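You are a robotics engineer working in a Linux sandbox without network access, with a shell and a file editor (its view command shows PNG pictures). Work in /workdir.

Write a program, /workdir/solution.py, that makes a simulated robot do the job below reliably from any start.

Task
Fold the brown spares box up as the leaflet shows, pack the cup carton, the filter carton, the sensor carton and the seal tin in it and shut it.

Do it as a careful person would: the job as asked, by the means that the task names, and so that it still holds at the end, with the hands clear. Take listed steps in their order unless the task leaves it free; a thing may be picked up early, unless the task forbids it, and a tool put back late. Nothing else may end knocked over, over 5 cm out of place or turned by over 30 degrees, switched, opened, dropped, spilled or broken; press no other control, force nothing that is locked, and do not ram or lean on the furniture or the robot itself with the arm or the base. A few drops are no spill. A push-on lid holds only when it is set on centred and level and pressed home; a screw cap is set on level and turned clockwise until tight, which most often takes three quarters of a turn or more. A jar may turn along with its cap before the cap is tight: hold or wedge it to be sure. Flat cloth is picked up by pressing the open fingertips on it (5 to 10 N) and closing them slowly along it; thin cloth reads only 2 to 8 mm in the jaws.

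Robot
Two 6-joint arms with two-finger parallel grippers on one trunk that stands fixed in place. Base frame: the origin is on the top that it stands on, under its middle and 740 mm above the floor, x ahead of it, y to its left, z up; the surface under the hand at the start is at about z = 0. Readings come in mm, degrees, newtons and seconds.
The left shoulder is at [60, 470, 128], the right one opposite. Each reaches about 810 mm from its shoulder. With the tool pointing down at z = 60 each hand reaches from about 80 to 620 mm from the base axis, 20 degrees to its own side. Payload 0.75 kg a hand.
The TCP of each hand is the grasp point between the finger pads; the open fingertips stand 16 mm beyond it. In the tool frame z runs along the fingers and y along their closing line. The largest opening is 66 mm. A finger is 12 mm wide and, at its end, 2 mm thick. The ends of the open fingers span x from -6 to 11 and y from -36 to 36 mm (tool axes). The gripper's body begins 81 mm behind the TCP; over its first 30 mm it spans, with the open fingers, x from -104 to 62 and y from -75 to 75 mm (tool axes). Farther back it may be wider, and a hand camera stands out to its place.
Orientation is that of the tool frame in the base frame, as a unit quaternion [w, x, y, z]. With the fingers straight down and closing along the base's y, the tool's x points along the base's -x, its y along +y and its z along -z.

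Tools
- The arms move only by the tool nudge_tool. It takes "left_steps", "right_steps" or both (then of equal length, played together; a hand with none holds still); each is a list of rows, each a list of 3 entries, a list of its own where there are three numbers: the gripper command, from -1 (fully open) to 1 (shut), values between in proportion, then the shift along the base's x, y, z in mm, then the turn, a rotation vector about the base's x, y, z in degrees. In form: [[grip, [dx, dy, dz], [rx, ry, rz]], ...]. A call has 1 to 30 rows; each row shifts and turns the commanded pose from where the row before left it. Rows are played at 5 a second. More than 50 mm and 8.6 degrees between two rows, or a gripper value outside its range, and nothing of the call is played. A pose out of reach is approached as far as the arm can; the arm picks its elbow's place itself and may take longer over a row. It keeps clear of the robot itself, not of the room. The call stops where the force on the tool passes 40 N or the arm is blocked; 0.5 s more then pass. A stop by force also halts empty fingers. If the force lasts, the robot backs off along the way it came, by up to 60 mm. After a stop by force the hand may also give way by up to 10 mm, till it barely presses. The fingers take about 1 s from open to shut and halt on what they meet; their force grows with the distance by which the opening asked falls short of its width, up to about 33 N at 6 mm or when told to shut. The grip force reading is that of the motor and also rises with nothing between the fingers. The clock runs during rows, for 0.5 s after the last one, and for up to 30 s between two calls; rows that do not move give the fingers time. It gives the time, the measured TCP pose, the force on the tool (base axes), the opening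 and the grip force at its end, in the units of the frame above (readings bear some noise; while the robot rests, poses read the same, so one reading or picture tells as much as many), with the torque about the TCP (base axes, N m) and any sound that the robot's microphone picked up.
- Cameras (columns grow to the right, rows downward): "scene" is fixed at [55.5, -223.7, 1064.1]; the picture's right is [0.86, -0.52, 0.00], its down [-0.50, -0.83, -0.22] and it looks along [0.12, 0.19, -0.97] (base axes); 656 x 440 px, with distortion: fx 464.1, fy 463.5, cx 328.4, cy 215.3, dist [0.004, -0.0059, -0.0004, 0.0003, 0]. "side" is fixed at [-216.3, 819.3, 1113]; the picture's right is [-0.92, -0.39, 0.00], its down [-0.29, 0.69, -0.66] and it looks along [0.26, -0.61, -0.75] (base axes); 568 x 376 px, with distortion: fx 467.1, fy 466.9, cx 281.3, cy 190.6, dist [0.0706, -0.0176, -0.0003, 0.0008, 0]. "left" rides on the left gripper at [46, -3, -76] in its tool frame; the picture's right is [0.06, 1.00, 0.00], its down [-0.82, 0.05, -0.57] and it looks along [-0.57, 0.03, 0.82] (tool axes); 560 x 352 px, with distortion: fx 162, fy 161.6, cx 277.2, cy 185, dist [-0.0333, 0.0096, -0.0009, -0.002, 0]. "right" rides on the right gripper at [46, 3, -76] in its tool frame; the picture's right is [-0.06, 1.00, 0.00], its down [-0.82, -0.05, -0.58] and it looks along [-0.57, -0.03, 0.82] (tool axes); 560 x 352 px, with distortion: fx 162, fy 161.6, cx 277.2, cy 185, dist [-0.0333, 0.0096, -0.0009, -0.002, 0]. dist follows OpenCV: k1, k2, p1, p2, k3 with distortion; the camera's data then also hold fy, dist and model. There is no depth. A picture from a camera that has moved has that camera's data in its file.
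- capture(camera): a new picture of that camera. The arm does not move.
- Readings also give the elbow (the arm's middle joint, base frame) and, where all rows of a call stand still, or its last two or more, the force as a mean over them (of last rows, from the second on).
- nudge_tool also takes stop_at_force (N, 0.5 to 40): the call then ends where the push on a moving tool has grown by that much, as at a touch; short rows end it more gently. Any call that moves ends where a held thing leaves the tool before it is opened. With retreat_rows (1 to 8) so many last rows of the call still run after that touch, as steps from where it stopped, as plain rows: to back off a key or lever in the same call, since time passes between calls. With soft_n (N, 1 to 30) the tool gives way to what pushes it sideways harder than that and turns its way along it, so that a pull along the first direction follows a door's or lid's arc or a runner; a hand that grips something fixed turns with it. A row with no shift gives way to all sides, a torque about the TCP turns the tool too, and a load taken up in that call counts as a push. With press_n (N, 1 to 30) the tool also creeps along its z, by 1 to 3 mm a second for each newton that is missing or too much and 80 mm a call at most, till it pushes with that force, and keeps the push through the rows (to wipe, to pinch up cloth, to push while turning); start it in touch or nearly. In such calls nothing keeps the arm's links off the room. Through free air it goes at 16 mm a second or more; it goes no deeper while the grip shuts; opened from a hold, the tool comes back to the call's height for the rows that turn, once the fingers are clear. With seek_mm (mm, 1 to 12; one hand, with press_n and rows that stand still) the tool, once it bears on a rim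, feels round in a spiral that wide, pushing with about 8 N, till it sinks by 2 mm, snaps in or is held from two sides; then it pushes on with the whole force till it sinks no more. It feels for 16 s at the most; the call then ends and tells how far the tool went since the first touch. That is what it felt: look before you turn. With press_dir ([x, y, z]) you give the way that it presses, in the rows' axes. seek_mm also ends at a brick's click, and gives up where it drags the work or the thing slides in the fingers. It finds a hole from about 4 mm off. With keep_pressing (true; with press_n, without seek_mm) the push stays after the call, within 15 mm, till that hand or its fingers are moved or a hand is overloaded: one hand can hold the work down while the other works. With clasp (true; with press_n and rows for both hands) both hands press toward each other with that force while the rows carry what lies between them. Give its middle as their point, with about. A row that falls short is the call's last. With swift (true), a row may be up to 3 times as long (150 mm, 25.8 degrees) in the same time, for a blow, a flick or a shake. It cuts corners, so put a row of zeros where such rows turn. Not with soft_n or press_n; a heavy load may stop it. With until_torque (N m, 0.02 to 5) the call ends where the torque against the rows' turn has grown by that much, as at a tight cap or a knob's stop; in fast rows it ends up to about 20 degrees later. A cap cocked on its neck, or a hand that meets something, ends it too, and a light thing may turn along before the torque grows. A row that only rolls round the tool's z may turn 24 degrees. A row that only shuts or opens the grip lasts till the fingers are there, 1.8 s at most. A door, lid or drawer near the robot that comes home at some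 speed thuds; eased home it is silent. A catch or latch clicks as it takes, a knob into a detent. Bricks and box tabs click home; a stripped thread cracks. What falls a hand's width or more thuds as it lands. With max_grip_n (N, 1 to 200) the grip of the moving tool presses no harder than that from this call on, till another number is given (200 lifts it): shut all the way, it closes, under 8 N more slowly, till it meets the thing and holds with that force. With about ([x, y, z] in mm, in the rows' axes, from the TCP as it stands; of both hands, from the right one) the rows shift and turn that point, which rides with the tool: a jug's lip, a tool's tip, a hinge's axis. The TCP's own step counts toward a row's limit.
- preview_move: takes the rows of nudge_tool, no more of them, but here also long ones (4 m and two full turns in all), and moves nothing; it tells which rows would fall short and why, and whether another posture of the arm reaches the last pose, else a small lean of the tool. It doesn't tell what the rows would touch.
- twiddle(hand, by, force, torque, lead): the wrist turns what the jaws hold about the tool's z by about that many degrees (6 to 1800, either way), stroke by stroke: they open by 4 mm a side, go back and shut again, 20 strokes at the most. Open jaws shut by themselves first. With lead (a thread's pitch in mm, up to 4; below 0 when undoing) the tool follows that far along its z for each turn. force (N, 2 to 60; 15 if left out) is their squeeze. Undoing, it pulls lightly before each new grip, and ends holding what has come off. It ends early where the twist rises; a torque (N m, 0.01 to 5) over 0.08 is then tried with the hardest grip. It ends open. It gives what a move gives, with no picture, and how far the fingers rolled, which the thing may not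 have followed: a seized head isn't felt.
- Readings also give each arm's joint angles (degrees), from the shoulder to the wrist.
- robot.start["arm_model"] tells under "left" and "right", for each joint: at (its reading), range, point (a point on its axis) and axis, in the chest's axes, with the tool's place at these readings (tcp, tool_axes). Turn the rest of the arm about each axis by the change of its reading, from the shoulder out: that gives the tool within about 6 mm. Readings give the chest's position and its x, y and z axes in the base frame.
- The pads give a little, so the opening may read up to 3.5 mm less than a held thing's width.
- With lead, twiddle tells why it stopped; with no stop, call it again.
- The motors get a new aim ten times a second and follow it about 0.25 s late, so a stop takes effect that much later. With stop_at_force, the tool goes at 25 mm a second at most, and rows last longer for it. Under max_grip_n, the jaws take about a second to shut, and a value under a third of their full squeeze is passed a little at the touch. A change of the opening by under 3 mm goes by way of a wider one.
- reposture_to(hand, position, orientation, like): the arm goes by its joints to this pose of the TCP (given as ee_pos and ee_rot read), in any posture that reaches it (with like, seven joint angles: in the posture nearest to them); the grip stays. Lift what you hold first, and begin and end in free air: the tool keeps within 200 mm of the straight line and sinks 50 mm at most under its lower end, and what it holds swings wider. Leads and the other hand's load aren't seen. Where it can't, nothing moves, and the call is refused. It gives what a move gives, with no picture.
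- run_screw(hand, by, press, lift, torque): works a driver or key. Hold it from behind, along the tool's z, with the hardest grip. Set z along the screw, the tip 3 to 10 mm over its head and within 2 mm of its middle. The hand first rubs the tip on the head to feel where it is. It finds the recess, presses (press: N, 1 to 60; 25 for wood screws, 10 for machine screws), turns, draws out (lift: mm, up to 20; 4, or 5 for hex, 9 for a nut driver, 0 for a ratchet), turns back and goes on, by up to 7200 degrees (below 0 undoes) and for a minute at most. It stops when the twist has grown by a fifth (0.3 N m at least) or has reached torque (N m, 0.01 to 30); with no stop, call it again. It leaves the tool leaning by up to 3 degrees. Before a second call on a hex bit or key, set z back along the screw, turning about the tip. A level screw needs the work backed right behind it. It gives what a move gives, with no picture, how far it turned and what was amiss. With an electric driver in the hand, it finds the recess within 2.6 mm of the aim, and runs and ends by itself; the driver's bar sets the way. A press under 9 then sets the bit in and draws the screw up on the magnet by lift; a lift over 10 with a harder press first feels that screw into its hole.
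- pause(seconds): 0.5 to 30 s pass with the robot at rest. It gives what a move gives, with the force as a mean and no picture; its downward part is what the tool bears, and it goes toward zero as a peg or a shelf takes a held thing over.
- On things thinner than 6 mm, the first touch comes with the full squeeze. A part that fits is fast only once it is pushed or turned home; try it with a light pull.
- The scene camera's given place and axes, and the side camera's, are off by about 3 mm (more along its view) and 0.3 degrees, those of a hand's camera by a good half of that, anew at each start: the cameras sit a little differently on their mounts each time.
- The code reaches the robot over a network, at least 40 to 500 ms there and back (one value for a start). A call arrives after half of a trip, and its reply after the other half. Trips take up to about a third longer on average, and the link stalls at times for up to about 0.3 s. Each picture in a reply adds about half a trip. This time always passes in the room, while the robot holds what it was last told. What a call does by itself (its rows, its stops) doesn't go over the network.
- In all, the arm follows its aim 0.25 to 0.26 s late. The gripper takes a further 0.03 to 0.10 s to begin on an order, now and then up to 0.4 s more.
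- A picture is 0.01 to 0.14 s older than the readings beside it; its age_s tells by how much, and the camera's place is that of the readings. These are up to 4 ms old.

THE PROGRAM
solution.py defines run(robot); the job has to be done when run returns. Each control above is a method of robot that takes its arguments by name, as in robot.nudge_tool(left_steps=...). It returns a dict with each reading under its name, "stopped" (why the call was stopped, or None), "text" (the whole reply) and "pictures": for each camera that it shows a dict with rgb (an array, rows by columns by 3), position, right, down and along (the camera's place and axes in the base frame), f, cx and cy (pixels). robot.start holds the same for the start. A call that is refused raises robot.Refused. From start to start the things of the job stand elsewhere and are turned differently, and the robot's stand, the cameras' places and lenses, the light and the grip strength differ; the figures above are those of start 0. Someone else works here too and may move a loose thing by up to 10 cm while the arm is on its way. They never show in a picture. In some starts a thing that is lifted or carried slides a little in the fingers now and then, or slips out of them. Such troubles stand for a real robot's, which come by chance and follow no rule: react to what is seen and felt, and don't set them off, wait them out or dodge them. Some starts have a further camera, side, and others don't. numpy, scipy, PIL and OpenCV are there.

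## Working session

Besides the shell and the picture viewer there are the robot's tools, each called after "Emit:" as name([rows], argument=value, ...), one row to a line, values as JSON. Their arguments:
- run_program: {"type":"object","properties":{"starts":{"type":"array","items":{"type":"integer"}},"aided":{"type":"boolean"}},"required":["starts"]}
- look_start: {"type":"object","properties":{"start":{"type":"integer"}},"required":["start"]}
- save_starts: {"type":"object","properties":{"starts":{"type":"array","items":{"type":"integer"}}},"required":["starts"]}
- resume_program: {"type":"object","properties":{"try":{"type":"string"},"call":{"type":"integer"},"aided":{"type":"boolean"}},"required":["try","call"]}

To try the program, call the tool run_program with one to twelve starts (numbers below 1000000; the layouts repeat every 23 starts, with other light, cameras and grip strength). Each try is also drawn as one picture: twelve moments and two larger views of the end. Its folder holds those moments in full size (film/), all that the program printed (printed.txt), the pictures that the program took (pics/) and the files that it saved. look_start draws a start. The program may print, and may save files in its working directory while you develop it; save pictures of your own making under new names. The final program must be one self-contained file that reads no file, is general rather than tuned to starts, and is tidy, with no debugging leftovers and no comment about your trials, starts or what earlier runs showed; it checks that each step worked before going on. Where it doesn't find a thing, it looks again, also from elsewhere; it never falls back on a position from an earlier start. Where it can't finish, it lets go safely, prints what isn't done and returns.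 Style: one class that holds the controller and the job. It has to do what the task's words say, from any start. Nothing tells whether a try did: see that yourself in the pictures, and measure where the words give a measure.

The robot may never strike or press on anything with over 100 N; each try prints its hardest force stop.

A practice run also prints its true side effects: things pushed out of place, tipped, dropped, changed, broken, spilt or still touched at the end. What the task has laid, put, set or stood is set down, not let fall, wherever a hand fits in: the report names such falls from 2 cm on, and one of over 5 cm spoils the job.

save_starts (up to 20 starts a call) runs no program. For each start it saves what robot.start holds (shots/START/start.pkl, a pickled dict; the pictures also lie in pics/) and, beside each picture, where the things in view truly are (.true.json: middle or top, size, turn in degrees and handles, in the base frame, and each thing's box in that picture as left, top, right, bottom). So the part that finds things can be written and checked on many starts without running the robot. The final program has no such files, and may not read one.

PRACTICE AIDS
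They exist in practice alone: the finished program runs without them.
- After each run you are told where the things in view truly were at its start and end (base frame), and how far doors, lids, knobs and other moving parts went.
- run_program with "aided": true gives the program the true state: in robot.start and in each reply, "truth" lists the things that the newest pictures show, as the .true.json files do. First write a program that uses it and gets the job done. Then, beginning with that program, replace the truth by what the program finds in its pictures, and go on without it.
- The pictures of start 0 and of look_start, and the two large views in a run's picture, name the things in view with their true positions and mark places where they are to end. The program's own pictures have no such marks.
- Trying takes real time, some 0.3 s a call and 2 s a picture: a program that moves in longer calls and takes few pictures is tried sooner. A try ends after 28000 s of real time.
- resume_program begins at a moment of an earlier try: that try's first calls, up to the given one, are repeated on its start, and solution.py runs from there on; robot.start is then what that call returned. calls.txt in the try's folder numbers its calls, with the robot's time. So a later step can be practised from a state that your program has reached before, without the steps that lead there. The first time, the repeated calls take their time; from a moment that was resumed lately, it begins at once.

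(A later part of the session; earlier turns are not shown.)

View /workdir/runs/085_start272/film.png

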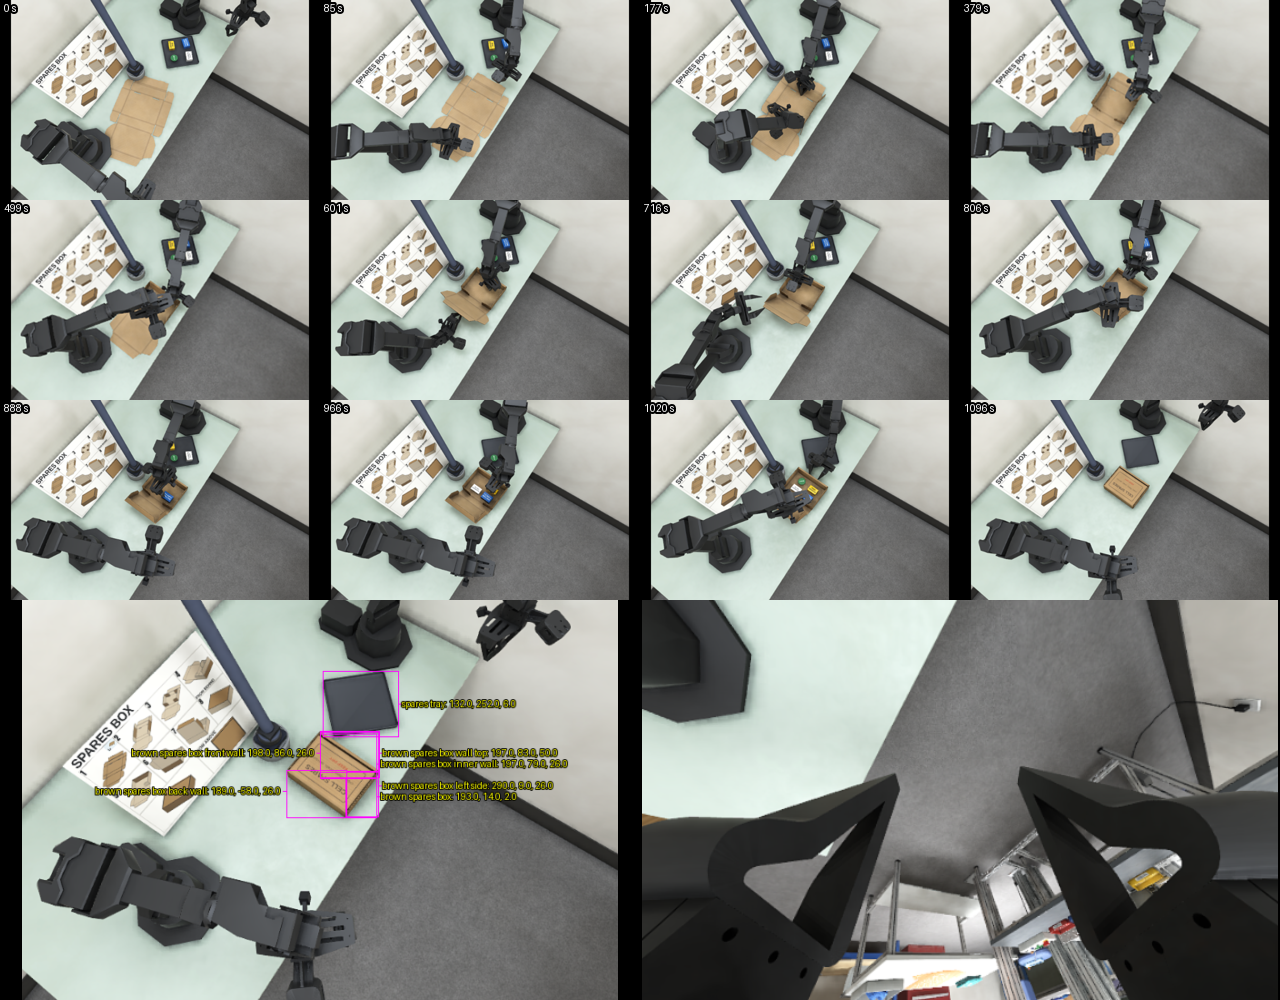

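View /workdir/runs/085_start268/film.png

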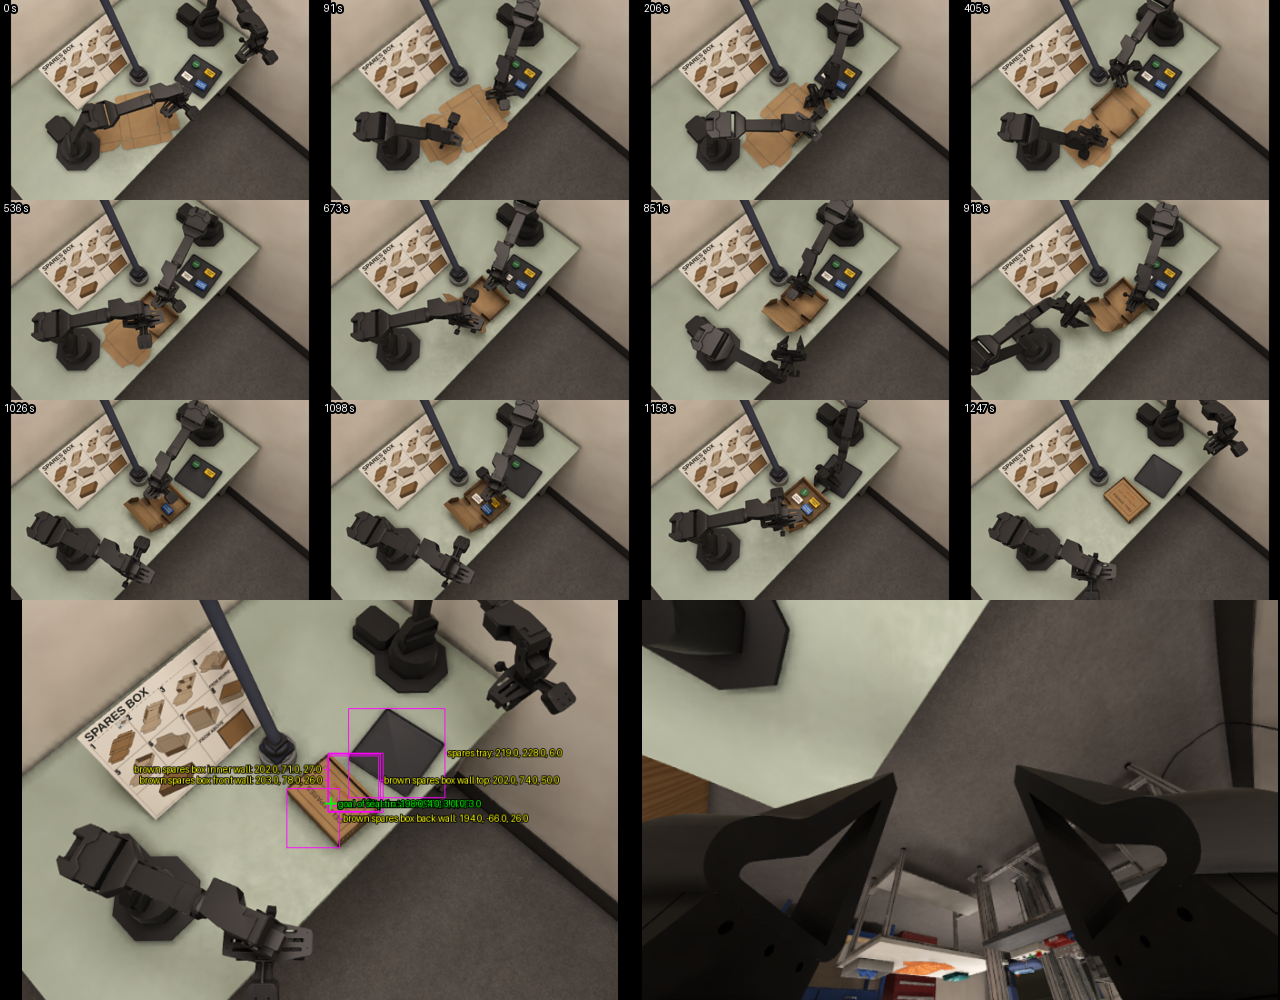

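```bash
cd /workdir && for d in runs/084_start* runs/085_start*; do cmp -s $d/solution.py solution.py && echo -n "same " || echo -n "DIFF($d) "; done; echo; sed -n 1,30p solution.py; sed -n 1805,1852p solution.py
```

```text
same same same same same same same same same same same same same same same same same same same same same same 
"""Folds the brown spares box as its leaflet shows, packs the four spares in it and shuts it.

Everything is worked out in a frame in which the lid of the flat blank points to the left arm;
where it points to the right arm, readings, pictures and commands are mirrored.
Box frame: origin under the middle of the floor, x across the box, y toward the lid, z up.
"""
import re
from collections import namedtuple
from contextlib import suppress
from itertools import product

import cv2
import numpy as np
from scipy.ndimage import map_coordinates
from scipy.spatial.distance import cdist
from scipy.spatial.transform import Rotation

HANDS = ("left", "right")
OTHER = {"left": "right", "right": "left"}
SIGN = {"left": -1, "right": 1}
MIRROR = np.diag([1.0, -1.0, 1.0])
FLANGE = np.array([[0.0, 0.0, 1.0], [0.0, 1.0, 0.0], [-1.0, 0.0, 0.0]])
LIMITS = np.radians([[-170, 170], [-50, 66], [24, 174], [-170, 170], [14, 122], [-170, 170]])
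ENDS = np.radians([[-173, 173], [-100, 68.5], [5, 176.5], [-173, 173], [-100, 124.5], [-173, 173]])
UPRIGHT = np.radians([0.0, 0.0, 90.0, 0.0, 80.0, 0.0])
REST = np.radians([52.0, -6.0, 84.0, 0.0, 95.0, 0.0])
OPENING = 66.0
TIP = np.array([3.4, 0.0, 16.0])
STIFFNESS = np.array([115.0, 360.0, 290.0, 60.0, 140.0, 30.0])
LAG = np.array([[0.2, -0.05, 0.2, 0.2, 0.2, 0.25], [-0.2, -0.75, -0.95, -0.2, -0.4, -0.1]])
                if self.tries:
                    self.back_off()
                    self.loosen(box=[10.0, 10.0, 4.0])
                    self.look(doubtful=creases)
                    self.survey([self.capture(name) for name in self.fixed])
                if stage:
                    self.bring_box(self.seat(stage), 10.0 if self.tries else 17.0)
                return step(*arguments)
            except (Trouble, self.robot.Refused) as trouble:
                if self.tries == TRIES - 1:
                    raise Trouble(str(trouble)) from trouble
                print(f"Trying again to {what}: {trouble}.")

    def steps(self):
        """The job in its order: what is to be done, where the box has to be, the method, and the creases that it bends."""
        for hand in HANDS:
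            yield "calibrate a hand", None, self.calibrate, (hand,), []
        for sign in "+-":
            yield "fold a side up", "flat", self.fold_side, (sign,), ["side" + sign]
        for end, sign in product(("back", "front"), "+-"):
            yield f"fold a {end} ear in", "flat", self.fold_ear, (end, sign), [f"{end} ear{sign}"]
        yield "fold and lock the front wall", "flat", self.fold_front, (), ["front", "rim", "inner"]
        yield "raise the back wall", "lid", self.raise_back, (), ["back", "lid", "flap"]
        yield "square the back wall", "lid", self.square_back, (), ["back", "lid"]
        for sign in "-+":
            yield "fold a wing in", None, self.fold_wing, (sign,), ["back", "lid", "wing" + sign]
        yield "fold the flap", "lid", self.fold_flap, (), ["back", "lid", "flap"]
        for name in SPARES:
            yield f"pack the {name}", "lid", self.pack, (name,), ["back"]
        yield "shut the lid", "lid", self.shut, (), ["back", "lid", "flap"]

    def run(self):
        undone = list(self.steps())
        try:
            self.begin()
            while undone:
                self.attempt(*undone[0])
                undone.pop(0)
        except (Trouble, self.robot.Refused) as trouble:
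            print(f"Stopped, because {trouble}. Not done: {'; '.join(step[0] for step in undone)}.")
        try:
            self.back_off()
        except (Trouble, self.robot.Refused) as trouble:
            print(f"The hands could not be taken clear: {trouble}.")


def run(robot):
    BoxJob(robot).run()
```

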